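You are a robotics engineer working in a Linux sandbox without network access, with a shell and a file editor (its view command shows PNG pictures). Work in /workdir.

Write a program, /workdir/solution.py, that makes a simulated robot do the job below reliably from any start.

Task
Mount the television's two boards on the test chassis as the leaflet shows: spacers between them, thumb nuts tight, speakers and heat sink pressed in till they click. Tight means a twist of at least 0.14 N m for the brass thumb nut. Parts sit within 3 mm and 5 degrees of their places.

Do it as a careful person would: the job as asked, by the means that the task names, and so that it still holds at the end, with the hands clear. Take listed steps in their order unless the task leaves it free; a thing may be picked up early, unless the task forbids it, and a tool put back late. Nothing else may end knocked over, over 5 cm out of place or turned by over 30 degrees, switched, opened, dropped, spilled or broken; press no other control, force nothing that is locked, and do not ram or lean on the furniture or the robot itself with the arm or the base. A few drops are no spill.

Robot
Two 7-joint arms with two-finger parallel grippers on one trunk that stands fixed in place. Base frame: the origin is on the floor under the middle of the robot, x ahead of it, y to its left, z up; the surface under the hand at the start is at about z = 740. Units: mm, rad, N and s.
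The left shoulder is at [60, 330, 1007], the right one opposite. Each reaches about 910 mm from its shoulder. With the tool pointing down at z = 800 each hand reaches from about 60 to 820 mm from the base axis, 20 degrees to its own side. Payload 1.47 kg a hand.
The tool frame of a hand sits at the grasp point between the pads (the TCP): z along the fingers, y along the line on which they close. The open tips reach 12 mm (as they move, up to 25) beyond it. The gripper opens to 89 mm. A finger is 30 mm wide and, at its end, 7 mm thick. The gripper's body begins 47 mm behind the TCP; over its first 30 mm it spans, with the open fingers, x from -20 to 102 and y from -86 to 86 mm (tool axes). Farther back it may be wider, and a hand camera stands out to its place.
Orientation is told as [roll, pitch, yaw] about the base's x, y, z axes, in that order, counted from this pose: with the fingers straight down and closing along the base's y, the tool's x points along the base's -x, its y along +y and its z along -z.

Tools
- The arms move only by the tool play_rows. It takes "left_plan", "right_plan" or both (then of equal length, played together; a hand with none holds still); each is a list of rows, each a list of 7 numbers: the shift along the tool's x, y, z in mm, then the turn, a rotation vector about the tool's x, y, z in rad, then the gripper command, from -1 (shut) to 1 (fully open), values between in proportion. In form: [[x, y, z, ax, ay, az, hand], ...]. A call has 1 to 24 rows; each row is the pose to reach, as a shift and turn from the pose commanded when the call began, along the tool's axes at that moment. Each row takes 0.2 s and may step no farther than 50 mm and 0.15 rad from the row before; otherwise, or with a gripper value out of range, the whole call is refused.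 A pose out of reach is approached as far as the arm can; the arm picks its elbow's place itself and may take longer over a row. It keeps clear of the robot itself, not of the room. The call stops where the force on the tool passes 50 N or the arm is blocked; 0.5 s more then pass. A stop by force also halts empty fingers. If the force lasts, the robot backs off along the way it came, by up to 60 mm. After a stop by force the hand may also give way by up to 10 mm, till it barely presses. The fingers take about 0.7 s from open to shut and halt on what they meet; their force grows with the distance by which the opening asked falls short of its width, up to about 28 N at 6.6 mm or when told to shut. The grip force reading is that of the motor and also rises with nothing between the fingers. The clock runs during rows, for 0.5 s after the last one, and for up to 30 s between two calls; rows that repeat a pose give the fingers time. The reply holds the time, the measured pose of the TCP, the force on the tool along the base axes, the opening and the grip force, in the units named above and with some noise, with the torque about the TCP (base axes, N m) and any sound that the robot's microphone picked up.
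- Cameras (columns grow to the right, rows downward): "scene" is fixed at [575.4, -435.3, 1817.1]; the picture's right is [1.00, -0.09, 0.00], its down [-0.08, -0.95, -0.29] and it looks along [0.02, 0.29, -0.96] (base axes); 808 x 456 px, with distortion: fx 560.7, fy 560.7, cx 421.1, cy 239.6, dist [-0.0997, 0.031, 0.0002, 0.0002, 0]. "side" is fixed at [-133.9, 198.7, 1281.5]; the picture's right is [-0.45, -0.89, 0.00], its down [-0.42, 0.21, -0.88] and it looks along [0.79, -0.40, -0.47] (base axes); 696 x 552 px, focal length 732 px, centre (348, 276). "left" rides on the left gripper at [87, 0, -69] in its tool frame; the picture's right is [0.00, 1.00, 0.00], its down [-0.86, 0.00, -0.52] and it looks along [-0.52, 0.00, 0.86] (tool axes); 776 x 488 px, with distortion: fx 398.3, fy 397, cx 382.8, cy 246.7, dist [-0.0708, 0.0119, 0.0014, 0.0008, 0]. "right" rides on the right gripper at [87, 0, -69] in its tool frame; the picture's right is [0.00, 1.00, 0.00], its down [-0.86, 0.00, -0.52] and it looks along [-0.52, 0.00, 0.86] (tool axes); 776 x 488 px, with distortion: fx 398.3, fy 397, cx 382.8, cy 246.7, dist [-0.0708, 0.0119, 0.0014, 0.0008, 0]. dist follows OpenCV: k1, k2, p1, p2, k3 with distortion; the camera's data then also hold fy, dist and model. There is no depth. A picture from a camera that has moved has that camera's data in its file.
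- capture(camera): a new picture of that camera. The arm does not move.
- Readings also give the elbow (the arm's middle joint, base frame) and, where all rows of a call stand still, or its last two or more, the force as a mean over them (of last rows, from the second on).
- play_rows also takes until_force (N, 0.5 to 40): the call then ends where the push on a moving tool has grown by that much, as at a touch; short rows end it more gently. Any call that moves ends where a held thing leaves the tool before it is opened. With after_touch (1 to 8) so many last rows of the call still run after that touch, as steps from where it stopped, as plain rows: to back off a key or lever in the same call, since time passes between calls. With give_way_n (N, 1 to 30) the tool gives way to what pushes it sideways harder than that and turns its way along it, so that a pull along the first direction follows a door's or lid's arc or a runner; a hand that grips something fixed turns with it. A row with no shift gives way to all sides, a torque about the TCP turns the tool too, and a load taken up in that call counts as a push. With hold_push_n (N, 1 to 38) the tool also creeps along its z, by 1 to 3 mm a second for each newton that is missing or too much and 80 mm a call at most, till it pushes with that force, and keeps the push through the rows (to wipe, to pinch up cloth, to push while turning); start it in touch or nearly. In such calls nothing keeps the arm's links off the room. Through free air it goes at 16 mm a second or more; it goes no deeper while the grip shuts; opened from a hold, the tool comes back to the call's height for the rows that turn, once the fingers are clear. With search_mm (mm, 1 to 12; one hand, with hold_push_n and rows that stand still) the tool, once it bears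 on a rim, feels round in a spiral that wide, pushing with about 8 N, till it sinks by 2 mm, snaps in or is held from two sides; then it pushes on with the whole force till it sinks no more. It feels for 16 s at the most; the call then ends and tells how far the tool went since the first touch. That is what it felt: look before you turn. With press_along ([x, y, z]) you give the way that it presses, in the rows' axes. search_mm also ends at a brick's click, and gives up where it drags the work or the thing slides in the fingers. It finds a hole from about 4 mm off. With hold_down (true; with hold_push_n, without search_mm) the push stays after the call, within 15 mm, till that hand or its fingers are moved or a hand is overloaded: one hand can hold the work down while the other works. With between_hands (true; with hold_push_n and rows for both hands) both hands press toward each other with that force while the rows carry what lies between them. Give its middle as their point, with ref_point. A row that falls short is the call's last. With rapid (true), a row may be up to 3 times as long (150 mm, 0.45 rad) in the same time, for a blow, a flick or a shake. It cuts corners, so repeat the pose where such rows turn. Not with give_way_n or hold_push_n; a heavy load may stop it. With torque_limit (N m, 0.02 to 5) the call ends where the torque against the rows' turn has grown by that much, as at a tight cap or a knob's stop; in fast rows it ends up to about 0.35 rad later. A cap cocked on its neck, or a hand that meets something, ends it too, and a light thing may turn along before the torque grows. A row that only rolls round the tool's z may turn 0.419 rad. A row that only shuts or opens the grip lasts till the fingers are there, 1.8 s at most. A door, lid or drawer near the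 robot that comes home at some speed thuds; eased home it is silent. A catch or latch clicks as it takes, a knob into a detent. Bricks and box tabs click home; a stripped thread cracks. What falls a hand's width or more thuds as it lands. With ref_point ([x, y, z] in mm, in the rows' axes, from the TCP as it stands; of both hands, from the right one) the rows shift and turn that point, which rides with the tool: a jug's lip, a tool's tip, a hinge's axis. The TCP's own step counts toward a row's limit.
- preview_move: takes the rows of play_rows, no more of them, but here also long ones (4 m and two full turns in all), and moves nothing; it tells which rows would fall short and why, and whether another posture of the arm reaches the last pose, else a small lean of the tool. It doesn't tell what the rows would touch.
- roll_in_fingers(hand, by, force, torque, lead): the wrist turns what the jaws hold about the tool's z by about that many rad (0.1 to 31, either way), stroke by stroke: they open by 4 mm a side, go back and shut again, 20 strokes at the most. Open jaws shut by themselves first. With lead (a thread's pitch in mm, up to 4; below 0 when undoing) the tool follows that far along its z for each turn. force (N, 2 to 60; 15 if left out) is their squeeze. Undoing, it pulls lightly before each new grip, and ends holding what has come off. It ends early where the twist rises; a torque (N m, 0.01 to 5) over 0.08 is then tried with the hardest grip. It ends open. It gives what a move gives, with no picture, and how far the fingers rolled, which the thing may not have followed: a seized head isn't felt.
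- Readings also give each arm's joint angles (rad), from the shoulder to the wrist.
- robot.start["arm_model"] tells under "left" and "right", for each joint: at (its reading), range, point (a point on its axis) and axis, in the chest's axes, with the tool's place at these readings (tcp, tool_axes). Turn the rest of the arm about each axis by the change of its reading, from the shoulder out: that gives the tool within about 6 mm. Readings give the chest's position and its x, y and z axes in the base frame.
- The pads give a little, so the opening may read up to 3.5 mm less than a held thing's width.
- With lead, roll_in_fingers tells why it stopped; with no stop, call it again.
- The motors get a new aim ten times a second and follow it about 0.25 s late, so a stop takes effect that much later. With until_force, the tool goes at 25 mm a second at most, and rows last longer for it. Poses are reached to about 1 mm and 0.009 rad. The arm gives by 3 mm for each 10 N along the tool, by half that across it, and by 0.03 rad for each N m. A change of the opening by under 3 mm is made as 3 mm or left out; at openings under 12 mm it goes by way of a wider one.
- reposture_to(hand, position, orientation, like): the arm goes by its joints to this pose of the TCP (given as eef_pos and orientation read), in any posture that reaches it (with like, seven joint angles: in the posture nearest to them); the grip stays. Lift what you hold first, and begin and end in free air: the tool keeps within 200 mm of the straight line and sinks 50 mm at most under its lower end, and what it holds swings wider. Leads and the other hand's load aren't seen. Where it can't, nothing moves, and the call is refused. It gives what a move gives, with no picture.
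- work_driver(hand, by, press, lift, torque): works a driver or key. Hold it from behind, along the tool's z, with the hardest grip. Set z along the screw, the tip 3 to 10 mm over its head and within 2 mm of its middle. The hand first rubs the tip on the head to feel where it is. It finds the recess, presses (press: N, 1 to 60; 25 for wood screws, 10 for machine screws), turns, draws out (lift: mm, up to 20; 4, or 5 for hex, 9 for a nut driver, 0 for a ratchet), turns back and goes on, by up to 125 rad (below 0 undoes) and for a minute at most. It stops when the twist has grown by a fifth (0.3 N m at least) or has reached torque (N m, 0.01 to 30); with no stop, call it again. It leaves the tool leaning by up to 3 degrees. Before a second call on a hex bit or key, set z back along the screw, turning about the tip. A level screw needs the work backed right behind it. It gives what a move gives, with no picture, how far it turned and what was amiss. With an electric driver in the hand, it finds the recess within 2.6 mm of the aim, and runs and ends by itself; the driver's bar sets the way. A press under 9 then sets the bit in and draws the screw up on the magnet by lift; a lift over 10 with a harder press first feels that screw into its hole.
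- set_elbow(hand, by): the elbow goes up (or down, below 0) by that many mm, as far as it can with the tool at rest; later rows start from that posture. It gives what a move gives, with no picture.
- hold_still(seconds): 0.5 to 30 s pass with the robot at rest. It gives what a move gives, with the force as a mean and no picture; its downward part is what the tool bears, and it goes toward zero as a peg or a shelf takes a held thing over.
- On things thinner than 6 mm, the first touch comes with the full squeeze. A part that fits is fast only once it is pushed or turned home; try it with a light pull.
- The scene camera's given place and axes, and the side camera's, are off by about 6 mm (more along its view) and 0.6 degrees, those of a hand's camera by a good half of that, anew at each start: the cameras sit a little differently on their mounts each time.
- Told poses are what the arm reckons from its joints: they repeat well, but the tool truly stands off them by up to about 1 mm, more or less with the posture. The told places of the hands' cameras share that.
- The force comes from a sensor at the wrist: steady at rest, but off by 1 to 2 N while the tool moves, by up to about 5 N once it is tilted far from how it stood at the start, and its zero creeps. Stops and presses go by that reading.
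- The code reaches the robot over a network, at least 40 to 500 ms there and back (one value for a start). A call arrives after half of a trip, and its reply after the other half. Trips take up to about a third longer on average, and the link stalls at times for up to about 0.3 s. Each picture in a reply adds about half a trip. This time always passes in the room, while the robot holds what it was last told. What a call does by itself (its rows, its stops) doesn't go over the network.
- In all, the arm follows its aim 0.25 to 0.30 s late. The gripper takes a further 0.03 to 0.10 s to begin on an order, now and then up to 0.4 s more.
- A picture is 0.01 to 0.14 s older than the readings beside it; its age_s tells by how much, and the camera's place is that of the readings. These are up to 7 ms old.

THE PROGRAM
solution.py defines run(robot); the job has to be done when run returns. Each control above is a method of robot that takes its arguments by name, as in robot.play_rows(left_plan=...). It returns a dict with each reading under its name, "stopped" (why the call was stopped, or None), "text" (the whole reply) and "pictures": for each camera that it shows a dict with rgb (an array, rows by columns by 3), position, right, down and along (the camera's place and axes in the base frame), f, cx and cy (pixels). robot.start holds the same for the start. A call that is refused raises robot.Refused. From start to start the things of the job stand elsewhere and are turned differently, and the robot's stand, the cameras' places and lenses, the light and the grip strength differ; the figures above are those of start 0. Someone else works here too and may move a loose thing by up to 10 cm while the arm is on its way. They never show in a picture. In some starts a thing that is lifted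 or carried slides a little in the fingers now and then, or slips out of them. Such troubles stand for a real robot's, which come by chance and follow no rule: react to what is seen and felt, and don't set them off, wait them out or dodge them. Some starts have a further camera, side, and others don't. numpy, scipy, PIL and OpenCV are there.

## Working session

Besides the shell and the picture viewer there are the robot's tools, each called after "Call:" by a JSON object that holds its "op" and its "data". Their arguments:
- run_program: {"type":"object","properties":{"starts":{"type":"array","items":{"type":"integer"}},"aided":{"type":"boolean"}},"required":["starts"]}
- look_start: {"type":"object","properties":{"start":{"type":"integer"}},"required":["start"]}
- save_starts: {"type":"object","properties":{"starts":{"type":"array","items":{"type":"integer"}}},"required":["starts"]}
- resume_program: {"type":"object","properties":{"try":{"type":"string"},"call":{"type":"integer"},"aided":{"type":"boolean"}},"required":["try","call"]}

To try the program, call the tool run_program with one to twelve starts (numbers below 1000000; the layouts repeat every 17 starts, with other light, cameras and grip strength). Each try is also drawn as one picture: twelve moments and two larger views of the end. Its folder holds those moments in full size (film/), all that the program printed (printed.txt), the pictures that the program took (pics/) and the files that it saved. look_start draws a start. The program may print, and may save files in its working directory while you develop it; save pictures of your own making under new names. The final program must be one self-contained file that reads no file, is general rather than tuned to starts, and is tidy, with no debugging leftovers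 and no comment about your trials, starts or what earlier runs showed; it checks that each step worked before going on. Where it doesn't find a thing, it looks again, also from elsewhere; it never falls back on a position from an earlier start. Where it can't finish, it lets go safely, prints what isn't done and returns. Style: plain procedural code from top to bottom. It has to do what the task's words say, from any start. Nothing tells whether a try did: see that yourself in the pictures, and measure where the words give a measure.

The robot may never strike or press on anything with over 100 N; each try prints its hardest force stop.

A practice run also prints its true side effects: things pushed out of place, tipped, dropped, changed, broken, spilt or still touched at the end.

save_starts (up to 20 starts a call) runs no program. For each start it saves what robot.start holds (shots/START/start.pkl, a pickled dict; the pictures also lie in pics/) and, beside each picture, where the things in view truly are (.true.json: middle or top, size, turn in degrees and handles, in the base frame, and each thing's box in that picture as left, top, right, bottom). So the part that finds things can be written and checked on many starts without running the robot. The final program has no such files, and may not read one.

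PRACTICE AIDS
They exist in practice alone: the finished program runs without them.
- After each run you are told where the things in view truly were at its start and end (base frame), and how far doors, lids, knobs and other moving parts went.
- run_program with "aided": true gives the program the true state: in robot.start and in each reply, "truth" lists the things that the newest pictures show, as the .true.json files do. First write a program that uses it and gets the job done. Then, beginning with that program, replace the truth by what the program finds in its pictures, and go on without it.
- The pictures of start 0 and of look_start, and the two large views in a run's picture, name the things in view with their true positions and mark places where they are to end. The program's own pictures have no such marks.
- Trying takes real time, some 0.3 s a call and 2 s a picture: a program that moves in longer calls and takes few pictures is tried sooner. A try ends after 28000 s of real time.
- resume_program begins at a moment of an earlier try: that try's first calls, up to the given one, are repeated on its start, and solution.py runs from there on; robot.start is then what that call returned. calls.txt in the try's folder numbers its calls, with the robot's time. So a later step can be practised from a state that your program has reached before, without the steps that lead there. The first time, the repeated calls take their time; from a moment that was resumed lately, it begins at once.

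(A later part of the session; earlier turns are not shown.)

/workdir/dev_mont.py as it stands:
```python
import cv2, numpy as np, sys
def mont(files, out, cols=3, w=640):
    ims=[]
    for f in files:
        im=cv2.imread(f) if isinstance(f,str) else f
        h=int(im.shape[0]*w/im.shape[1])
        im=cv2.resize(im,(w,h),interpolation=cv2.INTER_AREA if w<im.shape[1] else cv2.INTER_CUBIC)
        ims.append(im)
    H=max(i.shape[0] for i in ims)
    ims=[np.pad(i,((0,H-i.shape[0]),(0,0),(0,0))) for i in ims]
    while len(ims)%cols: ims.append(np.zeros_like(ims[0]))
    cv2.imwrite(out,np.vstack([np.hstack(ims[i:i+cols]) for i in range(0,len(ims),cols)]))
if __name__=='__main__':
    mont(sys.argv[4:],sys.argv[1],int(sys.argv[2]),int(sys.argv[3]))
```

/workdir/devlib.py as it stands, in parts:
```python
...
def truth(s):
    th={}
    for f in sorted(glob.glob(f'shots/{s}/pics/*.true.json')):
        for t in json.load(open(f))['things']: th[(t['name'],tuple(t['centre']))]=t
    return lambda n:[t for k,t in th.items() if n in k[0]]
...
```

```bash
cd /workdir && cat src/d_vision.py src/e_motion.py
```

```text
# ---------------------------------------------------------------- vision

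def make_view(picture):
    """A picture with its camera's pose, lens and the mask of its usable pixels."""
    camera = np.eye(4)
    camera[:3] = np.c_[picture["right"], picture["down"], picture["along"], picture["position"]]
    rgb = cv2.GaussianBlur(np.asarray(picture["rgb"], np.float32), (0, 0), 0.7)
    return dict(rgb=rgb, camera=camera, usable=np.ones(rgb.shape[:2], np.float32),
                focal=np.array([picture["f"], picture.get("fy", picture["f"])]),
                centre=np.array([picture["cx"], picture["cy"]]),
                dist=np.array(picture.get("dist", np.zeros(5)), float))


def project(view, points, camera=None):
    """Pixels of points; those far outside the field of view land outside the picture."""
    local = apply(np.linalg.inv(view["camera"] if camera is None else camera), points)
    x, y = np.clip(local[..., :2] / np.maximum(local[..., 2:], 1.0), -1.5, 1.5).T
    k1, k2, p1, p2, k3 = view["dist"]
    r2 = x * x + y * y
    gain = 1 + r2 * (k1 + r2 * (k2 + r2 * k3))
    bent = np.array([x * gain + 2 * p1 * x * y + p2 * (r2 + 2 * x * x),
                     y * gain + 2 * p2 * x * y + p1 * (r2 + 2 * y * y)]).T
    return bent * view["focal"] + view["centre"]


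def sample(image, pixels):
    pixels = pixels.astype(np.float32)
    return cv2.remap(image, pixels[..., 0], pixels[..., 1], cv2.INTER_LINEAR)


def hide(view, points):
    """Mark the pixels behind the hull of these points as not usable."""
    hull = cv2.convexHull(project(view, points).round().astype(np.int32))
    cv2.fillConvexPoly(view["usable"], hull, 0)
    cv2.polylines(view["usable"], [hull], True, 0, 2)


def hide_fingers(view, gap):
    tip = tip_length(gap)
    for side in (-1, 1):
        for section in ([(0, 7, 0), (0, 11, 10), (0, 13, 40)], [(0, 20, 45), (0, 24, 56), (0, 40, 72)]):
            hide(view, apply(view["tool"], [[x, side * (gap / 2 + y), tip - back] for inner, outer, back in section
                                            for y in (inner, outer) for x in (-15, 15)]))


def hide_thing(view, thing, pose):
    hide(view, apply(pose, lattice([-0.5, 0.5], [-0.5, 0.5], [0, 1]) * thing["size"]))


def tip_length(gap):
    """How far the fingertips stand beyond the TCP at an opening."""
    return np.interp(gap, [0, 20, 45, 70, 89], [24.3, 25.0, 23.6, 18.8, 12.5])


def colour_features(rgb):
    """Brightness and two hues, on which light and colour cast act mostly as offsets."""
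    red, green, blue = np.moveaxis(rgb, -1, 0)
    total = red + green + blue + 40
    return np.dstack([np.log(total), 3 * (red - blue) / total,
                      3 * (2 * green - red - blue) / total]).astype(np.float32)


def drawing(thing, ground):
    """The thing seen from above on a ground colour, as colour features."""
    fine = 4 * thing["scale"]
    width, depth = 2 * np.ceil((thing["size"][:2] * 0.53 + 2) * thing["scale"]).astype(int) + 1
    image = np.full((4 * depth, 4 * width, 3), ground, np.float32)
    for corners, colour in thing["paint"]:
        pixels = corners * fine + [2 * width - 0.5, 2 * depth - 0.5]
        cv2.fillPoly(image, [(pixels * 16).round().astype(np.int32)], colour, shift=4)
    image = cv2.resize(image, (width, depth), interpolation=cv2.INTER_AREA)
    return colour_features(cv2.GaussianBlur(image, (0, 0), 0.9))


def match_drawing(view, thing, around, radius, yaw_range=np.pi, most=1):
    """The poses within a radius of another, on its level, where the picture is most like the
    thing's drawing, as (likeness, pose), best first."""
    scale, diagonal = thing["scale"], np.linalg.norm(thing["size"][:2])
    half = int((radius + 0.55 * diagonal + 4) * scale)
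    steps = np.arange(-half, half + 1) / scale
    grid = np.dstack([*np.meshgrid(steps, steps), np.full((len(steps),) * 2, thing["level"])])
    pixels = project(view, apply(around, grid))
    seen = sample(view["usable"], pixels) > 0.99
    if seen.sum() < 0.5 * thing["size"][0] * thing["size"][1] * scale ** 2:
        return []
    top = colour_features(sample(view["rgb"], pixels))
    top[~seen] = np.median(top[seen], axis=0)
    drawings = [drawing(thing, ground) for ground in thing["ground"]]
    yaw_range = min(yaw_range, thing["turn"] / 2)
    best = np.full(top.shape[:2], -1.0, np.float32)
    best_yaw = np.zeros_like(best)
    for yaw in np.linspace(-yaw_range, yaw_range, 2 * int(np.ceil(yaw_range / 0.07)) + 1):
        turn = cv2.getRotationMatrix2D((half, half), np.degrees(yaw), 1)
        turned = cv2.warpAffine(top, turn, best.shape, borderMode=cv2.BORDER_REPLICATE)
        likeness = np.max([cv2.matchTemplate(turned, d, cv2.TM_CCOEFF_NORMED) for d in drawings], axis=0)
        likeness = np.pad(likeness, [(n // 2, n // 2) for n in drawings[0].shape[:2]])
        likeness = cv2.warpAffine(likeness, turn, best.shape, flags=cv2.INTER_LINEAR | cv2.WARP_INVERSE_MAP)
        best_yaw[likeness > best] = yaw
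        best = np.maximum(best, likeness)
    best[~seen | (np.hypot(grid[..., 0], grid[..., 1]) > radius)] = -1
    found = []
    while len(found) < most and best.max() > 0.3:
        row, column = np.unravel_index(best.argmax(), best.shape)
        found.append((best[row, column], around @ frame(steps[column], steps[row], 0, best_yaw[row, column])))
        cv2.circle(best, (int(column), int(row)), int(0.8 * thing["size"][:2].min() * scale), -1, -1)
    return found


def edge_points(view, edges, pose, camera):
    """A thing's edge points as the camera sees them, their pixels and the way across them."""
    eye = apply(np.linalg.inv(pose), camera[:3, 3])
    facing = np.sum((eye[:2] - edges[:, :2]) * edges[:, 4:6], axis=1) > 0
    points = np.c_[edges[:, :2], np.where(facing, edges[:, 2], edges[:, 3])]
    tangents = np.c_[-edges[:, 5], edges[:, 4], np.zeros(len(edges))]
    pixels = project(view, apply(pose, points), camera)
    along = project(view, apply(pose, points + 0.2 * tangents), camera) - pixels
    along /= np.linalg.norm(along, axis=1, keepdims=True) + 1e-9
    return points, pixels, along[:, ::-1] * [-1, 1]


def strength(steps, edges):
    """How well steps of colour (..., edge point, 3) are what the edge points expect."""
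    weights = edges[:, 6:9]
    return np.where(weights.any(axis=1), np.sum(steps * weights, axis=-1), 0.6 * np.linalg.norm(steps, axis=-1))


def sweep_edges(view, edges, pose, shifts, turns):
    """Of a pose turned and shifted in each of these ways, the one whose edges show best."""
    best = (-1.0, pose)
    for turn in turns:
        turned = pose @ displacement([0, 0, 0, *turn])
        points, _, across = edge_points(view, edges, turned, view["camera"])
        pixels = project(view, apply(turned, points) + (shifts @ pose[:3, :3].T)[:, None])
        over, along = (sample(view["rgb"], pixels - way) - sample(view["rgb"], pixels + way)
                       for way in (1.5 * across, 1.5 * across[:, ::-1] * [-1, 1]))
        clear = strength(over, edges) - 0.6 * np.linalg.norm(along, axis=-1)
        seen = sample(view["usable"], pixels) > 0.99
        scores = np.sum(seen * np.clip(clear / (np.abs(clear) + 10), -0.2, 1), axis=1) / (seen.sum(axis=1) + 10)
        if scores.max() > best[0]:
            best = (scores.max(), pose @ displacement([*shifts[scores.argmax()], *turn]))
    return best[1]


def find_edges(view, edges, pose, camera, reach):
    """For a thing's edge points in view: the point, the pixel of the strongest fitting edge
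    within reach, the direction across it, and whether there was such an edge."""
    points, pixels, across = edge_points(view, edges, pose, camera)
    offsets = np.arange(-reach - 1, reach + 1.1, 0.5)
    lines = pixels + offsets[:, None, None] * across
    profile = sum(sample(view["rgb"], lines + k * across[:, ::-1] * [-1, 1]) for k in (-1, 0, 1)) / 3
    slope = strength(profile[:-2] - profile[2:], edges).T
    inner = slope[:, 1:-1]
    peaks = (inner >= slope[:, :-2]) & (inner > slope[:, 2:])
    index = np.argmax(inner * peaks * np.exp(-0.5 * (offsets[2:-2] / reach) ** 2), axis=1)
    before, peak, after = (slope[np.arange(len(edges)), index + k] for k in (0, 1, 2))
    found = (peak > 2.5) & (peak >= before) & (peak > after)
    offset = offsets[index + 2] + 0.25 * (before - after) / np.minimum(before - 2 * peak + after, -1e-3)
    seen = sample(view["usable"], pixels + np.array([-2.0, 0, 2.0])[:, None, None] * across).min(axis=0) > 0.99
    return points[seen], (pixels + offset[:, None] * across)[seen], across[seen], found[seen]


def fit_edges(views, edges, pose, freedom, reaches=(6, 3, 2), camera_freedom=np.zeros(6)):
    """Fit a pose, and if freed a correction of the camera's mount, to the edges in the views.

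    The freedoms are the spreads to expect in the three shifts and turns, 0 for fixed. Returns
    the pose, the correction, the share of visible edge points that fit and their number."""
    spread = np.r_[freedom, camera_freedom]
    free = spread > 0

    def unpack(values):
        full = np.zeros(12)
        full[free] = values * spread[free]
        return pose @ displacement(full[:6]), displacement(full[6:])

    def misses(values, matches):
        fitted, mount = unpack(values)
        return np.concatenate([
            np.sum((project(view, apply(fitted, points), view["camera"] @ mount) - pixels) * across, axis=1)[found]
            for view, (points, pixels, across, found) in zip(views, matches)])

    values = np.zeros(free.sum())
    for reach in reaches:
        fitted, mount = unpack(values)
        matches = [find_edges(view, edges, fitted, view["camera"] @ mount, reach) for view in views]
        soft = max(0.4, reach / 5)

        def cost(values):
            miss = misses(values, matches) / soft
            return np.r_[np.sign(miss) * np.sqrt(np.log1p(miss ** 2)), 0.7 * values]

        values = least_squares(cost, values, max_nfev=15).x
    good = int(np.sum(np.abs(misses(values, matches)) < 1.3))
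    return *unpack(values), good / max(1, sum(len(match[0]) for match in matches)), good


def lattice(*axes):
    """All points whose coordinates are taken from these lists."""
    return np.stack(np.meshgrid(*axes), axis=-1).reshape(-1, len(axes)).astype(float)


def measure(view, thing, guess, within=7.0, give=0.0):
    """The pose of a thing that lies near a guess, or None if its edges aren't there. It stays
    on the guess's level, unless `give` says how far that may be off."""
    steps = np.linspace(-within, within, 21)
    turns = np.linspace(-0.1, 0.1, 5 + 2 * int(thing["size"].max() / 40)) if thing["turn"] else [0]
    pose = sweep_edges(view, thing["edges"], guess, lattice(steps, steps, [0]), lattice([0], [0], turns))
    freedom = [2, 2, give, 0, 0, 0.05 * bool(thing["turn"])]
    pose, _, share, count = fit_edges([view], thing["edges"], pose, freedom, (6, 4, 2, 2) if give else (4, 2, 2))
    return pose if share > 0.55 and count > min(0.3 * len(thing["edges"]), 50) else None

# ---------------------------------------------------------------- the arms

ARM_LENGTH, WRIST_BACK, WRIST_OFFSET = 648.0, 247.0, 76.0
FINGER_HALF_WIDTH = 15.0
SHUT = 0.0
TABLE = 740.0
TRAVEL_HEIGHT = 125.0
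LEFT_TOOL = "left the tool"


class Trouble(Exception):
    """A step can't be done."""


class Slip(Trouble):
    """The held thing has left the fingers."""


def make_rig(robot):
    """Everything that is known about the robot, to be passed from step to step."""
    start = robot.start
    chest = np.array(start["chest position"], float)
    rig = dict(robot=robot, now=start, aim={}, opening={}, shoulder={}, heard="", held=None, table=TABLE)
    for hand in ("left", "right"):
        rig["aim"][hand] = tool_pose(rig, hand)
        rig["opening"][hand] = start[hand + "_finger_gap"]
        rig["shoulder"][hand] = chest + start["arm_model"][hand]["point"][0]
    rig["told_mount"] = np.linalg.inv(tool_pose(rig)) @ make_view(start["pictures"]["right"])["camera"]
    rig["correction"] = np.eye(4)
    return rig


def tool_pose(rig, hand="right"):
    pose = frame(*rig["now"][hand + "_eef_pos"])
    turn = Rotation.from_euler("xyz", rig["now"][hand + "_orientation"]).as_matrix()
    pose[:3, :3] = turn @ np.diag([-1.0, 1.0, -1.0])
    return pose


def finger_gap(rig, hand="right"):
    return rig["now"][hand + "_finger_gap"]


def tool_frame(point, side, tilt=0.0):
    """The tool at a point with its camera toward the bearing `side` and its fingers pointing
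    down, swung toward that side by `tilt`."""
    return frame(*point, side) @ displacement([0, 0, 0, 0, -tilt, 0]) @ np.diag([1.0, -1.0, -1.0, 1.0])


def bearing(rig, point, hand="right"):
    x, y = np.asarray(point)[:2] - rig["shoulder"][hand][:2]
    return np.arctan2(y, x)


def spare_reach(rig, tool, hand="right"):
    """How far the arm is from being stretched at a pose of the tool."""
    back = tool[:3, 3] - WRIST_BACK * tool[:3, 2] - rig["shoulder"][hand]
    along = back @ tool[:3, 2]
    return ARM_LENGTH - np.hypot(along, np.linalg.norm(back - along * tool[:3, 2]) - WRIST_OFFSET)


def in_reach(rig, tool):
    """Whether the right arm reaches a pose, also at the height at which it travels."""
    above = raised(tool, max(0.0, rig["table"] + TRAVEL_HEIGHT - tool[2, 3]))
    return min(spare_reach(rig, tool), spare_reach(rig, above)) > 10


def command(rig, control, **arguments):
    reply = getattr(rig["robot"], control)(**arguments)
    rig["now"] = reply
    rig["heard"] += str(reply.get("heard", ""))
    return reply


def play(rig, poses, hand="right", **options):
    """Lead the tool through poses, a row each. Returns why it was stopped, or None."""
    grip = float(np.interp(rig["opening"][hand], [0, 21.5, 44.8, 88.8], [-1, -0.5, 0, 1]))
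    for first in range(0, len(poses), 24):
        part = poses[first:first + 24]
        rows = [[*map(float, difference(rig["aim"][hand], pose)), grip] for pose in part]
        stopped = command(rig, "play_rows", **{hand + "_plan": rows}, **options)["stopped"]
        trust = 1.0 if stopped else 0.5
        rig["aim"][hand] = part[-1] @ displacement(trust * difference(part[-1], tool_pose(rig, hand)))
        if stopped and LEFT_TOOL in stopped and rig["held"]:
            raise Slip("a part slipped out of the fingers")
        if stopped:
            return stopped
    return None


def swing_and_side(tool):
    """A tool's orientation as its swing from pointing down and the bearing of its camera."""
    axis = np.cross([0, 0, -1.0], tool[:3, 2])
    swing = axis / (np.linalg.norm(axis) + 1e-12) * np.arccos(np.clip(-tool[2, 2], -1, 1))
    x, y, _ = Rotation.from_rotvec(-swing).apply(tool[:3, 0].copy())
    return swing, np.arctan2(y, x)


def path_to(rig, goal, hand, step):
    """Poses on the straight line to a goal, turning the way that keeps the wrist in its range."""
    start = rig["aim"][hand]
    (swing_0, side_0), (swing_1, side_1) = swing_and_side(start), swing_and_side(goal)
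    turn = wrap(side_1 - side_0)
    if abs(turn) > 0.5:
        wound = rig["now"][hand + "_joint angles"][6] * (-1 if hand == "right" else 1)
        sweep = bearing(rig, goal[:3, 3], hand) - bearing(rig, start[:3, 3], hand)
        turn = wrap(wound + turn - sweep) - wound + sweep
    angle = np.hypot(turn, np.linalg.norm(swing_1 - swing_0))
    count = max(1, int(np.ceil(max(np.linalg.norm(goal[:3, 3] - start[:3, 3]) / step, angle / 0.12))))
    return [displacement([*(start[:3, 3] + t * (goal[:3, 3] - start[:3, 3])), *(swing_0 + t * (swing_1 - swing_0))])
            @ tool_frame((0, 0, 0), side_0 + t * turn) for t in np.arange(1, count + 1) / count]


def move(rig, goal, hand="right", step=35.0):
    """Go through free air to a pose and see that the tool got there."""
    for _ in range(3):
        stopped = play(rig, path_to(rig, goal, hand, step), hand)
        miss = difference(goal, tool_pose(rig, hand))
        if not stopped and np.linalg.norm(miss[:3]) < 1.5 and np.linalg.norm(miss[3:]) < 0.02:
            return
        if stopped and LEFT_TOOL not in stopped:
            raise Trouble(f"the {hand} arm was stopped on its way: {stopped}")
        rig["aim"][hand] = tool_pose(rig, hand)
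    raise Trouble(f"the {hand} arm can't reach {goal[:3, 3].round()}")


def feel(rig, goal, force, hand="right", step=2.5):
    """Go slowly toward a pose; returns whether something was touched on the way."""
    return bool(play(rig, path_to(rig, goal, hand, step), hand, until_force=force))


def rise(rig, height, hand="right"):
    """Go straight up until the TCP is at least that high."""
    aim = rig["aim"][hand]
    if aim[2, 3] < height - 1:
        move(rig, raised(aim, height - aim[2, 3]), hand, step=20)


def travel(rig, goal, hand="right"):
    """Go to a pose over the top of everything on the bench."""
    height = rig["table"] + TRAVEL_HEIGHT
    if apart(rig["aim"][hand], goal) > 12 or np.linalg.norm(difference(rig["aim"][hand], goal)[3:]) > 0.2:
        rise(rig, height, hand)
        if goal[2, 3] < height - 1:
            move(rig, raised(goal, height - goal[2, 3]), hand)
    move(rig, goal, hand, step=35 if goal[2, 3] >= height - 1 else 15)


def set_fingers(rig, opening, hand="right"):
    if opening != rig["opening"][hand]:
        rig["opening"][hand] = opening
        play(rig, [rig["aim"][hand]], hand)


def look(rig):
    """A view from the right hand's camera."""
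    view = make_view(rig["robot"].capture(camera="right")["pictures"]["right"])
    view["tool"] = view["camera"] @ np.linalg.inv(rig["told_mount"])
    view["camera"] = view["camera"] @ rig["correction"]
    hide_fingers(view, finger_gap(rig))
    return view
```

```bash
cd /workdir && cat src/f_find.py src/g_handle.py
```

```text
# ---------------------------------------------------------------- finding things

def look_at(rig, point, distance, side=None, tilt=0.3):
    """A view of a point that lies so far ahead of the fingers, or None if that is out of reach."""
    side = bearing(rig, point) if side is None else side
    for tilt in np.arange(tilt, 1.0, 0.05):
        tool = tool_frame(point, side, tilt) @ frame(z=-distance)
        if in_reach(rig, tool) and tool[0, 3] > 250:
            travel(rig, tool)
            return look(rig)
    return None


def surface_height(rig, point):
    """The height of what lies uppermost at a place on the bench."""
    height = rig["table"]
    for base, pose in rig["bases"].values():
        local = apply(np.linalg.inv(pose), point)
        for thing, seat in [(base, (0, 0, 0))] + base["parts"]:
            if thing["size"].max() > 50 and np.all(np.abs(local - seat)[:2] < thing["size"][:2] / 2):
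                height = max(height, pose[2, 3] + seat[2] + thing["size"][2])
    return height


def on_surface(rig, view, thing, pose):
    """A part's pose moved along the line of sight until the part stands on what lies there."""
    ray = apply(pose, [0, 0, thing["level"]]) - view["camera"][:3, 3]
    for height in rig["table"] + np.arange(60.0, -1, -1):
        point = pose[:3, 3] + ray * (height - pose[2, 3]) / ray[2]
        if surface_height(rig, point) > height - 0.5:
            break
    return frame(*point[:2], surface_height(rig, point), yaw_of(pose))


def is_mounted(rig, thing, pose):
    """Whether a pose is that of a part which is already in its place on the chassis."""
    chassis, place = rig["bases"]["chassis"]
    return any(part["name"] == thing["name"] and apart(place @ frame(*seat), pose) < 25
               for part, seat in chassis["parts"])


def turned_away(rig, thing, pose):
    """Of the poses in which a thing looks the same, the one whose y points away from the arm."""
    off = wrap(bearing(rig, pose[:3, 3]) + 0.3 - np.pi / 2 - yaw_of(pose))
    return pose @ frame(yaw=thing["turn"] * np.round(off / thing["turn"]) if thing["turn"] else off)


def spots_around(rig, spots, spacing):
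    """Places to search: these first, then the bench within reach, outward from the first."""
    xs, ys = np.arange(350, 900, spacing), np.arange(-700, 400, spacing)
    others = [frame(x, y, spots[0][2, 3]) for x, y in lattice(xs, ys)
              if np.hypot(*([x, y] - rig["shoulder"]["right"][:2])) < 850]
    return spots + sorted(others, key=lambda spot: apart(spot, spots[0]))


def find(rig, thing, spots):
    """The pose of a thing, looked for at these spots and then all over the bench."""
    large = is_large(thing)
    distance, radius = (250, 260) if large else (150, 130)
    for spot in spots_around(rig, spots, radius):
        view = look_at(rig, apply(spot, [0, 0, thing["level"]]), distance)
        for _, pose in match_drawing(view, thing, spot, radius, most=6) if view else []:
            pose = measure(view, thing, pose if large else on_surface(rig, view, thing, pose),
                           within=12 if large else 7, give=3 * large)
            if pose is not None and (large or not is_mounted(rig, thing, pose)):
                return turned_away(rig, thing, pose)
    raise Trouble(f"no {thing['name']} is to be found")


def locate(rig, name, view=None):
    """The pose of the chassis or the parts board, which may have been moved: from the given
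    view if it shows it, else by looking for it."""
    thing, pose = rig["bases"][name]
    seen = measure(view, thing, pose) if view else None
    if seen is None:
        seen = find(rig, thing, [pose])
    rig["bases"][name] = thing, frame(*seen[:2, 3], rig["table"], yaw_of(seen))
    return rig["bases"][name][1]


# ---------------------------------------------------------------- handling things

def grip_pose(thing, pose, tilt):
    hold = thing["grip"]
    tip = apply(pose, [hold["x"], hold["y"], hold["low"] + FINGER_HALF_WIDTH * np.sin(tilt)])
    return tool_frame(tip, yaw_of(pose) + hold["side"], tilt) @ frame(z=-tip_length(hold["width"]))


def least_tilt(rig, thing, poses):
    """The least tilt of the tool with which the arm reaches a thing at all these poses."""
    for tilt in np.arange(thing["grip"]["tilt"], 1.0, 0.05):
        if all(in_reach(rig, grip_pose(thing, pose, tilt)) for pose in poses):
            return tilt
    return np.inf


def let_go(rig, thing):
    set_fingers(rig, thing["grip"]["opening"])
    rig["held"] = None
    rise(rig, rig["table"] + TRAVEL_HEIGHT)


def take_hold(rig, thing, spots, goal):
    """Find a thing and grip it so that it can be brought to a goal. Returns its pose in the
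    tool's frame."""
    for attempt in range(6):
        set_fingers(rig, thing["grip"]["opening"])
        pose = find(rig, thing, spots)
        spots = [pose] + spots
        if not thing["turn"]:
            pose = pose @ frame(yaw=[0, 0.8, -0.8][attempt % 3])
        tilt = least_tilt(rig, thing, [pose, goal])
        if tilt == np.inf:
            raise Trouble(f"the {thing['name']} is out of reach")
        travel(rig, raised(grip_pose(thing, pose, tilt), 45))
        pose = measure(look(rig), thing, pose, give=1.0 * is_large(thing))
        if pose is None:
            continue
        tool = grip_pose(thing, pose, tilt)
        move(rig, raised(tool, 25), step=15)
        if not feel(rig, tool, 6, step=4):
            set_fingers(rig, SHUT)
            view = look(rig)
            pose = measure(view, thing, pose, within=1.5)
            if pose is not None and abs(finger_gap(rig) - thing["grip"]["width"]) < 2.5:
                rig["held"] = thing, tool
                return np.linalg.inv(view["tool"]) @ pose
        let_go(rig, thing)
    raise Trouble(f"the {thing['name']} can't be gripped")


def slide(rig, thing, pose, goal):
    """Draw a thing over the bench to a goal. Returns where it is then."""
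    for _ in range(3):
        held = take_hold(rig, thing, [pose], goal)
        start = tool_pose(rig) @ held
        try:
            feel(rig, raised(goal, start[2, 3] - goal[2, 3]) @ np.linalg.inv(held), 25, step=5)
        except Slip:
            pass
        pose = tool_pose(rig) @ held
        let_go(rig, thing)
        seen = measure(look(rig), thing, pose)
        pose = find(rig, thing, [pose]) if seen is None else seen
        if apart(pose, goal) < 8:
            return pose
    raise Trouble(f"the {thing['name']} can't be slid to where it is needed")


def seen_in_hand(rig, view, thing, held):
    """The held thing's pose in the tool's frame, after whatever it has slid in the fingers."""
    pose = sweep_edges(view, thing["edges"], view["tool"] @ held,
                       lattice([0], [0], np.arange(-12, 2.0)), [[0, 0, 0]])
    freedom = [2, 2, 3, 0.03, 0.03, 0.03] if thing["size"].max() > 50 else [0.2, 0.2, 2, 0, 0, 0]
    pose, _, share, _ = fit_edges([view], thing["edges"], pose, freedom)
    return np.linalg.inv(view["tool"]) @ pose if share > 0.4 else held


def foot_height(rig, held):
    """How high the held thing's underside is above the bench."""
    return (tool_pose(rig) @ held)[2, 3] - rig["table"]


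def lower(rig, held, level):
    """Lower the held thing until it touches something, slowly about the level where it should."""
    for above, force, step in ((3, 5, 4), (-3, 3, 0.7)):
        way = foot_height(rig, held) - level - above
        if way > 1 and feel(rig, raised(rig["aim"]["right"], -way), force, step=step):
            return True
    return False


def feel_for_opening(rig):
    """Feel round on a rim until the held thing sinks in."""
    down = [float(part) for part in -rig["aim"]["right"][2, :3]]
    play(rig, [rig["aim"]["right"]] * 3, hold_push_n=5, search_mm=4, press_along=down)
    rig["aim"]["right"] = tool_pose(rig)


def set_in(rig, thing, held, seat, rim):
    """Carry the held thing over its seat on the chassis and lower it past the rim into it.
    Returns whether it went down to the seat."""
    turn = 0 if thing["turn"] else np.pi / 2 - thing["grip"]["side"]
    tool = rig["bases"]["chassis"][1] @ frame(*seat, turn) @ np.linalg.inv(held)
    travel(rig, raised(tool, rig["table"] + TRAVEL_HEIGHT - tool[2, 3]))
    view = look(rig)
    held = seen_in_hand(rig, view, thing, held)
    hide_thing(view, thing, view["tool"] @ held)
    chassis = locate(rig, "chassis", view)
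    tool = chassis @ frame(*seat, turn) @ np.linalg.inv(held)
    travel(rig, raised(tool, rig["table"] + TRAVEL_HEIGHT - tool[2, 3]))
    move(rig, raised(tool, rim - seat[2] + 10), step=15)
    if not (lower(rig, held, rim) or lower(rig, held, seat[2])):
        return False
    for _ in range(2):
        if foot_height(rig, held) > seat[2] + 1.5:
            feel_for_opening(rig)
    return abs(foot_height(rig, held) - seat[2]) < 2.5


def put_back(rig):
    """Set what the hand holds down where it was taken from."""
    thing, tool = rig["held"]
    travel(rig, raised(tool, 30))
    feel(rig, raised(tool, -1), 4, step=2)
    let_go(rig, thing)


def press_in(rig, thing, seat):
    """Press a part that lies in its seat with the fingertips until it clicks."""
    chassis = locate(rig, "chassis", look(rig))
    top = dict(thing, grip=dict(thing["grip"], low=thing["size"][2], width=thing["size"][0] - 14))
    place = chassis @ frame(*seat)
    tilt = least_tilt(rig, dict(top, grip=dict(top["grip"], tilt=0.0)), [place @ frame(y=15)])
    tool = grip_pose(top, place @ frame(y=FINGER_HALF_WIDTH * np.cos(tilt) * (tilt > 0)), tilt)
    set_fingers(rig, top["grip"]["width"])
    travel(rig, raised(tool, 14))
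    if feel(rig, raised(tool, -3), 4, step=1.5):
        touch = rig["aim"]["right"]
        for depth in np.arange(5.0, 14, 1.5):
            if rig["heard"] or rig["now"]["right_contact_force"][2] > 33:
                break
            play(rig, path_to(rig, raised(touch, -depth), "right", 1.5))
    rise(rig, rig["table"] + TRAVEL_HEIGHT)
    return bool(rig["heard"])


def screw_down(rig, thing, seat):
    """Turn a nut that rests on its stud's thread until it is tight."""
    for _ in range(10):
        stud = rig["bases"]["chassis"][1] @ frame(*seat)
        tip = apply(stud, [0, 0, 7.5])
        travel(rig, tool_frame(tip, bearing(rig, tip) + 1.05) @ frame(z=-tip_length(thing["grip"]["width"])))
        reply = command(rig, "roll_in_fingers", hand="right", by=2 * np.pi, force=15, torque=0.2, lead=1.0)
        rig["aim"]["right"] = tool_pose(rig)
        if reply["stopped"]:
            break
    rise(rig, rig["table"] + TRAVEL_HEIGHT)
    return bool(reply["stopped"])


def sits(rig, thing, seat):
    """Whether the camera sees a part in its seat on the chassis."""
    view = look(rig)
    chassis, pose = rig["bases"]["chassis"]
    pose = measure(view, with_part(chassis, thing, seat), pose)
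    seen = None if pose is None else measure(view, thing, pose @ frame(*seat), within=1.5)
    if seen is None or apart(seen, pose @ frame(*seat)) > 2:
        return False
    rig["bases"]["chassis"] = with_part(chassis, thing, seat), pose
    return True


def mount(rig, thing, spots, seat, rim, rest_level=None, fasten=None):
    """Fetch a part, set it in its seat on the chassis, fasten it and see that it sits."""
    first_seat = (*seat[:2], rest_level or seat[2])
    for _ in range(5):
        try:
            held = take_hold(rig, thing, spots, rig["bases"]["chassis"][1] @ frame(*seat))
            move(rig, raised(rig["aim"]["right"], 20), step=5)
            rig["heard"] = ""
            if not any(set_in(rig, thing, held, first_seat, rim) for _ in range(3)):
                put_back(rig)
                continue
        except Slip:
            spots = [frame(*tool_pose(rig)[:2, 3], spots[0][2, 3])] + spots
            let_go(rig, thing)
            continue
        let_go(rig, thing)
        if fasten and not fasten(rig, thing, seat):
            raise Trouble(f"a {thing['name']} can't be fastened")
        if sits(rig, thing, seat):
            return
        spots = [rig["bases"]["chassis"][1] @ frame(*seat)] + spots
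    raise Trouble(f"a {thing['name']} can't be brought into its place")
```

```bash
cd /workdir && cat src/h_job.py dev_log.py tv.sh dev_geo.py
```

```text
# ---------------------------------------------------------------- the job

def park(rig, hand):
    outward = 70 if hand == "left" else -70
    goal = tool_frame(rig["shoulder"][hand] + [230, outward, 90], swing_and_side(rig["aim"][hand])[1])
    rise(rig, rig["table"] + 200, hand)
    move(rig, goal, hand)


def survey(rig):
    """Find the chassis, feel its height, calibrate the hand's camera on it and find the parts board."""
    rig["bases"] = {}
    park(rig, "left")
    chassis = find(rig, CHASSIS, [frame(600, -100, rig["table"])])
    set_fingers(rig, 12)
    tip = apply(chassis, [-25, -40, 0])
    tool = tool_frame([*tip[:2], rig["table"] + PLATE], bearing(rig, tip)) @ frame(z=-tip_length(12))
    travel(rig, raised(tool, 40))
    if not (feel(rig, raised(tool, 8), 5, step=3) or feel(rig, raised(tool, -25), 4, step=1)):
        raise Trouble("the chassis can't be felt where it is seen")
    rig["table"] += tool_pose(rig)[2, 3] - tool[2, 3] - 0.4
    rise(rig, rig["table"] + TRAVEL_HEIGHT)
    set_fingers(rig, SPEAKER["grip"]["opening"])

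    chassis = frame(*chassis[:2, 3], rig["table"], yaw_of(chassis))
    point = apply(chassis, [-35, -30, PLATE])
    views = [look_at(rig, point, distance, bearing(rig, point) + turn, tilt) for distance, turn, tilt in
             ((110, 0, 0), (160, -1.3, 0), (170, 0, 0.45), (160, 1.3, 0))]
    views = [view for view in views if view]
    chassis, rig["correction"], share, _ = fit_edges(views, CHASSIS["edges"], chassis, [10, 10, 0, 0, 0, 0.1],
                                                     (14, 8, 4, 2, 2), [4, 4, 6, 0.01, 0.01, 0.01])
    if share < 0.6:
        raise Trouble("the hand's camera can't be calibrated on the chassis")
    rig["bases"]["chassis"], rig["chassis home"] = (CHASSIS, chassis), chassis
    rig["bases"]["parts board"] = PARTS_BOARD, chassis @ frame(-260, 0)
    locate(rig, "parts board")


def on_parts_board(rig, y):
    return [rig["bases"]["parts board"][1] @ frame(0, y, PARTS_BOARD["size"][2])]


def mount_speakers(rig):
    for x, y in SEATS:
        mount(rig, SPEAKER, on_parts_board(rig, 70), (x, y, PLATE), CLIP_RIM, PLATE + 1, press_in)


def mount_supply_board(rig):
    pose = find(rig, SUPPLY, [rig["chassis home"] @ frame(310, -73, RIB_TOP)])
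    rig["rest home"] = pose @ frame(0, 73, -RIB_TOP)
    mount(rig, SUPPLY, [pose], (0, 0, COLLAR), STUD_TIP)


def drawn_in(pose, way, reached, most):
    """A pose drawn against the y of `way` by the least that makes it reached."""
    for pull in np.arange(0, most, 5.0):
        goal = frame(*(-pull * way[:3, 1])) @ pose
        if reached(goal):
            break
    return goal


def slide_chassis(rig, goal):
    chassis, pose = rig["bases"]["chassis"]
    if apart(pose, goal) > 8:
        rig["bases"]["chassis"] = chassis, slide(rig, by_its_board(chassis), pose, goal)
        locate(rig, "chassis")


def mount_spacers(rig):
    def studs_reached(pose):
        return all(in_reach(rig, tool_frame(apply(pose, [x, y + 10, STUD_TIP]), 0)) for x, y in STUDS)

    slide_chassis(rig, drawn_in(rig["bases"]["chassis"][1], rig["bases"]["parts board"][1], studs_reached, 140))
    for x, y in STUDS:
        mount(rig, SPACER, on_parts_board(rig, -40), (x, y, SPACER_FOOT), STUD_TIP)


def mount_signal_board(rig):
    seat = (0, 73, RIB_TOP)
    home = rig["rest home"]
    near = drawn_in(home, home, lambda pose: least_tilt(rig, SIGNAL, [pose @ frame(*seat) @ frame(y=10)]) < 0.65, 105)
    if apart(home, near) > 8:
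        near = slide(rig, with_part(REST, SIGNAL, seat), home, near)
    mount(rig, SIGNAL, [near @ frame(*seat)], (0, 0, SPACER_TOP), STUD_TIP)
    if apart(home, near) > 8:
        slide(rig, REST, near, home)


def mount_nuts(rig):
    for x, y in STUDS:
        mount(rig, NUT, on_parts_board(rig, -70), (x, y, NUT_FOOT), STUD_TIP, THREAD_TOP, screw_down)


def mount_heat_sink(rig):
    mount(rig, HEAT_SINK, on_parts_board(rig, -20), (*CHIP, CHIP_TOP), BRACKET_RIM, CHIP_TOP + 1, press_in)


def return_chassis(rig):
    slide_chassis(rig, rig["chassis home"])


def run(robot):
    steps = [("find the chassis", survey),
             ("press the speakers into their clips", mount_speakers),
             ("set the supply board on the studs", mount_supply_board),
             ("put the spacers on the studs", mount_spacers),
             ("set the signal board on the spacers", mount_signal_board),
             ("tighten the thumb nuts", mount_nuts),
             ("press the heat sink onto its chip", mount_heat_sink),
             ("slide the chassis back to its place", return_chassis)]
    rig = make_rig(robot)
    for number, (words, step) in enumerate(steps):
        try:
            step(rig)
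        except (Trouble, robot.Refused) as trouble:
            print(f"Stopped, since {trouble}. Not done: " + "; ".join(words for words, _ in steps[number:]))
            break
        print("Done:", words)
    try:
        if rig["held"]:
            put_back(rig)
        park(rig, "right")
    except (Trouble, robot.Refused) as trouble:
        print(f"The hand isn't parked, since {trouble}")


# ---- development logging
import pickle, time, traceback
np.set_printoptions(precision=1,suppress=True,linewidth=220)
T0=time.time(); LOG=[]; RIG=[None]; OUT=open('trace.txt','w')
def say(*a):
    t=RIG[0]['now'].get('time_s') if RIG[0] else 0
    print(f'[{t} {time.time()-T0:.0f}]',*a,file=OUT,flush=True)
def fmt(x):
    if isinstance(x,np.ndarray) and x.shape==(4,4): return f"<{x[0,3]:.1f} {x[1,3]:.1f} {x[2,3]:.1f} {np.degrees(yaw_of(x)):.1f}d>"
    if isinstance(x,dict): return x.get('name') or (f"view{x['n']}" if 'n' in x else '')
    if isinstance(x,(list,tuple)): return '['+' '.join(fmt(y) for y in x[:4])+']'
    if isinstance(x,float): return f'{x:.2f}'
    if callable(x): return x.__name__
    return str(x)
def traced(name,before=False):
    f=globals()[name]
    def g(*a,**k):
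        if before: say(name,*map(fmt,a),'...')
        r=f(*a,**k); say(' ',name,*map(fmt,a),'->',fmt(r)); return r
    g.__name__=name; globals()[name]=g
for n in 'measure lower seen_in_hand sits match_drawing'.split(): traced(n)
for n in 'find take_hold slide set_in press_in screw_down mount put_back'.split(): traced(n,True)
_look,_command,_make_rig,_run,_fit=look,command,make_rig,run,fit_edges
def fit_edges(views,edges,pose,freedom,*a,**k):
    r=_fit(views,edges,pose,freedom,*a,**k); d=difference(pose,r[0])
    say('    fit',fmt(views),f'share {r[2]:.2f} n {r[3]}/{len(edges)}',d[:3],1000*d[3:],*([difference(np.eye(4),r[1])*[1,1,1,1e3,1e3,1e3]] if len(views)>1 else [])); return r
def look(rig):
    v=_look(rig); v['n']=len(LOG)
    LOG.append(dict(v,gap=finger_gap(rig),rgb=cv2.imencode('.jpg',v['rgb'].round().astype(np.uint8),[1,97,cv2.IMWRITE_JPEG_SAMPLING_FACTOR,cv2.IMWRITE_JPEG_SAMPLING_FACTOR_444])[1],usable=None)); return v
def command(rig,control,**a):
    r=_command(rig,control,**a)
    rest=[l[:230] for l in r['text'].split('\n') if not l.startswith(('left','right_','right joints','chest','time_s'))]
    rest=[l.replace("the force on the tool changed by as much as was asked; the commanded pose now lies on the row's line, as far along as the tool got","TOUCH") for l in rest]
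    if rest or 'until_force' in a or abs(r['right_contact_force'][2])>6: say('      cmd',control,{k:v for k,v in a.items() if 'plan' not in k and k!='press_along'},r['right_eef_pos'],r['right_contact_force'],r['right_finger_gap'],rest)
    return r
def make_rig(robot):
    RIG[0]=_make_rig(robot); return RIG[0]
def run(robot):
    try: _run(robot)
    except Exception: traceback.print_exc(); print(traceback.format_exc())
    finally: pickle.dump(LOG,open('log.pkl','wb')); print('table',RIG[0]['table'],'cpu',round(time.process_time()),'views',len(LOG),'real',round(time.time()-T0),time.ctime(T0))
#!/bin/sh
# tv.sh run from to : trace between two sim times
awk -v a=$2 -v b=$3 '{t=substr($1,2)+0} t>=a && t<=b' runs/$1/trace.txt | sed 's/the commanded pose is now the measured one//; s/(right hand)//; s/the right tool went since the first touch/went/; s/play_rows //' | cut -c1-${4:-230}
import pickle,glob,sys,time
exec(''.join(open(f).read() for f in sorted(glob.glob('/workdir/src/[a-z]_*.py'))))
import devlib
from dev_mont import mont
np.set_printoptions(precision=2,suppress=True,linewidth=200)
def load(run):
    L=pickle.load(open(f'/workdir/runs/{run}/log.pkl','rb'))
    class Lazy:
        def __len__(s): return len(L)
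        def __getitem__(s,i):
            v=dict(L[i]); v['rgb']=(cv2.imdecode(v['rgb'],1) if v['rgb'].ndim<3 else v['rgb']).astype(np.float32)
            v['usable']=np.ones(v['rgb'].shape[:2],np.float32); hide_fingers(v,v['gap']); return v
    return Lazy()
def P(x,y,z,d=0): return frame(x,y,z,np.radians(d))
def overlay(v,edges=None,pose=None,cam=None,reach=2):
    im=v['rgb'][...,::-1].copy()
    if edges is not None: im[v['usable']<1]=im[v['usable']<1]*0.7+[60,0,0]
    im=np.clip(im,0,255).astype(np.uint8)
    if edges is not None:
        pts,px,ac,f=find_edges(v,edges,pose,v['camera'] if cam is None else cam,reach)
        pp=project(v,apply(pose,pts),cam)
        for a,b,ok in zip(pp,px,f):
            cv2.circle(im,tuple((a*16).astype(int)),16,(0,255,0) if ok and np.linalg.norm(a-b)<1.3 else (0,0,255),-1,cv2.LINE_AA,4)
    cv2.putText(im,str(v.get('n','')),(5,20),0,.6,(0,255,255),2)
    return im
if __name__=='__main__':
    L=load(sys.argv[1]); ids=[int(a) for a in sys.argv[2:]]
    mont([overlay(L[i]) for i in ids],'/workdir/v/a.png',2 if len(ids)<5 else 3,776 if len(ids)<5 else 600)
```

```bash
cd /workdir && cat devlib.py | head -40; cat dev_t3.py | head -70; python3 - <<'E'
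import devlib
t=devlib.truth(3)
for k,v in (t.items() if isinstance(t,dict) else enumerate(t)): print(k,v)
E
```

```text
import numpy as np, cv2, pickle
from scipy.spatial.transform import Rotation as Rot
R0=np.diag([-1.,1,-1])
def Rz(a): return Rot.from_rotvec([0,0,a]).as_matrix()
def Ry(a): return Rot.from_rotvec([0,a,0]).as_matrix()
def Rx(a): return Rot.from_rotvec([a,0,0]).as_matrix()
def rpy2R(o): return Rot.from_euler('xyz',o).as_matrix()@R0
def R2rpy(R): return Rot.from_matrix(R@R0.T).as_euler('xyz')
def camK(p):
    K=np.array([[p['f'],0,p['cx']],[0,p.get('fy',p['f']),p['cy']],[0,0,1.]])
    return K,np.array(p.get('dist',[0,0,0,0,0]),float)
def camR(p): return np.array([p['right'],p['down'],p['along']],float)
def project(p,P):
    K,d=camK(p); Q=(np.asarray(P,float).reshape(-1,3)-p['position'])@camR(p).T
    return cv2.projectPoints(Q,np.zeros(3),np.zeros(3),K,d)[0].reshape(-1,2)
def rays(p,uv):
    K,d=camK(p)
    n=cv2.undistortPointsIter(np.asarray(uv,float).reshape(-1,1,2),K,d,None,None,(3,30,1e-6)).reshape(-1,2)
    return np.c_[n,np.ones(len(n))]@camR(p)
def onplane(p,uv,z):
    r=rays(p,uv); o=np.asarray(p['position'],float)
    return o+r*((z-o[2])/r[:,2:3])
def triang(ps,uvs):
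    A=np.zeros((3,3));b=np.zeros(3)
    for p,uv in zip(ps,uvs):
        r=rays(p,uv)[0]; r/=np.linalg.norm(r); M=np.eye(3)-np.outer(r,r); A+=M; b+=M@p['position']
    return np.linalg.solve(A,b)
def pose(r,h): return np.array(r[h+'_eef_pos'],float),rpy2R(r[h+'_orientation'])
def goto(robot,st,h,p,R,g=1.0,step=40,**kw):
    for _ in range(6):
        p0,Ra=pose(st,h)
        d=Ra.T@(np.asarray(p,float)-p0); w=Rot.from_matrix(Ra.T@R).as_rotvec()
        n=max(1,int(np.ceil(max(np.linalg.norm(d)/step,np.linalg.norm(w)/0.14))))
        m=min(n,24)
        rows=[[*(d*(i+1)/n),*(w*(i+1)/n),g] for i in range(m)]
        rows=[[float(x) for x in r] for r in rows]
        st=robot.play_rows(**{h+'_plan':rows},**kw)
        if n<=24 or st['stopped']: break
    return st
CAM=np.array([87.,0,-69])
import pickle,glob
exec(''.join(open(f).read() for f in sorted(glob.glob('src/[a-e]_*.py'))))
import devlib
np.set_printoptions(precision=0,suppress=True,linewidth=200)
rig=dict(shoulder=dict(right=np.array([60,-330,1007.])))
tp=lambda t:frame(*t['centre'][:2],t['foot_top_z'][0],np.radians(t['yaw']))
def gp(P,xy,low,side,tilt,gap): return tool_frame(apply(P,[*xy,low+15*np.sin(tilt)]),yaw_of(P)+side,tilt)@frame(z=-tip_length(gap))
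def tilt(P,xy,low,side,gap):
    for t in np.arange(0,1.4,.05):
        G=gp(P,xy,low,side,t,gap)
        if min(spare_reach(rig,G),spare_reach(rig,raised(G,865-G[2,3])))>10: return round(np.degrees(t))
    return 99
def rect(P,w,d): return apply(P,np.c_[outline(box(0,0,w,d),0,0,ANY,2)[:,:2],np.zeros(len(outline(box(0,0,w,d),0,0,ANY,2)))])[:,:2]
def gap(P,wd,Q,wd2):
    l=apply(np.linalg.inv(Q),np.c_[rect(P,*wd),np.zeros(len(rect(P,*wd)))])[:,:2]; e=np.abs(l)-np.array(wd2)/2
    return np.min(np.linalg.norm(np.maximum(e,0),axis=1)+np.minimum(e.max(1),0))
for s in range(17):
    T=devlib.truth(s); C=tp(T('chassis')[0]); O=tp(T('orange')[0]); G=tp(T('green t')[0]); B=tp(T('pegged')[0]); R=O@frame(0,73,-20)
    yaw=(yaw_of(O)+yaw_of(B))/2; way=np.array([np.sin(yaw),-np.cos(yaw)])
    for pull in range(0,200,5):
        C2=frame(*(pull*way))@C
        if all(spare_reach(rig,tool_frame(apply(C2,[*xy,125]),0))>10 for xy in STUDS): break
    for p2 in range(0,200,5):
        if tilt(G@frame(0,-p2),(-10,-16),5,0,14)<=35: break
    R2=R@frame(0,-p2)
    cl=[min(gap(frame(*(k*way))@C,(300,150),Q,wd) for k in np.linspace(0,pull,8)) for Q,wd in ((B,(140,270)),(R,(200,290)),(R2,(200,290)))]
    front=lambda P,w,d:np.max(rect(P,w,d)@way)
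    print(s,'yaw C,R,B',[round(np.degrees(yaw_of(x))) for x in (C,R,B)],'tilt seat',tilt(C@frame(122,0,9),(0,0),7,np.pi/2,34),'spk',[tilt(tp(t),(0,0),7,np.pi/2,34) for t in T('speaker')],'orange',tilt(O,(0,0),5,np.pi/2,15),tilt(raised(C,17),(0,0),5,np.pi/2,15),'rib',tilt(R,(-42,-93),10,np.pi/2,10),'green@C',tilt(raised(C,45),(-10,-16),5,0,14),'pull',pull,p2,'clear',np.array(cl),'front C2-R,B',round(front(C2,300,150)-front(R,200,290)),round(front(C2,300,150)-front(B,140,270)))Traceback (most recent call last):
  File "<stdin>", line 3, in <module>
TypeError: 'function' object is not iterable
```

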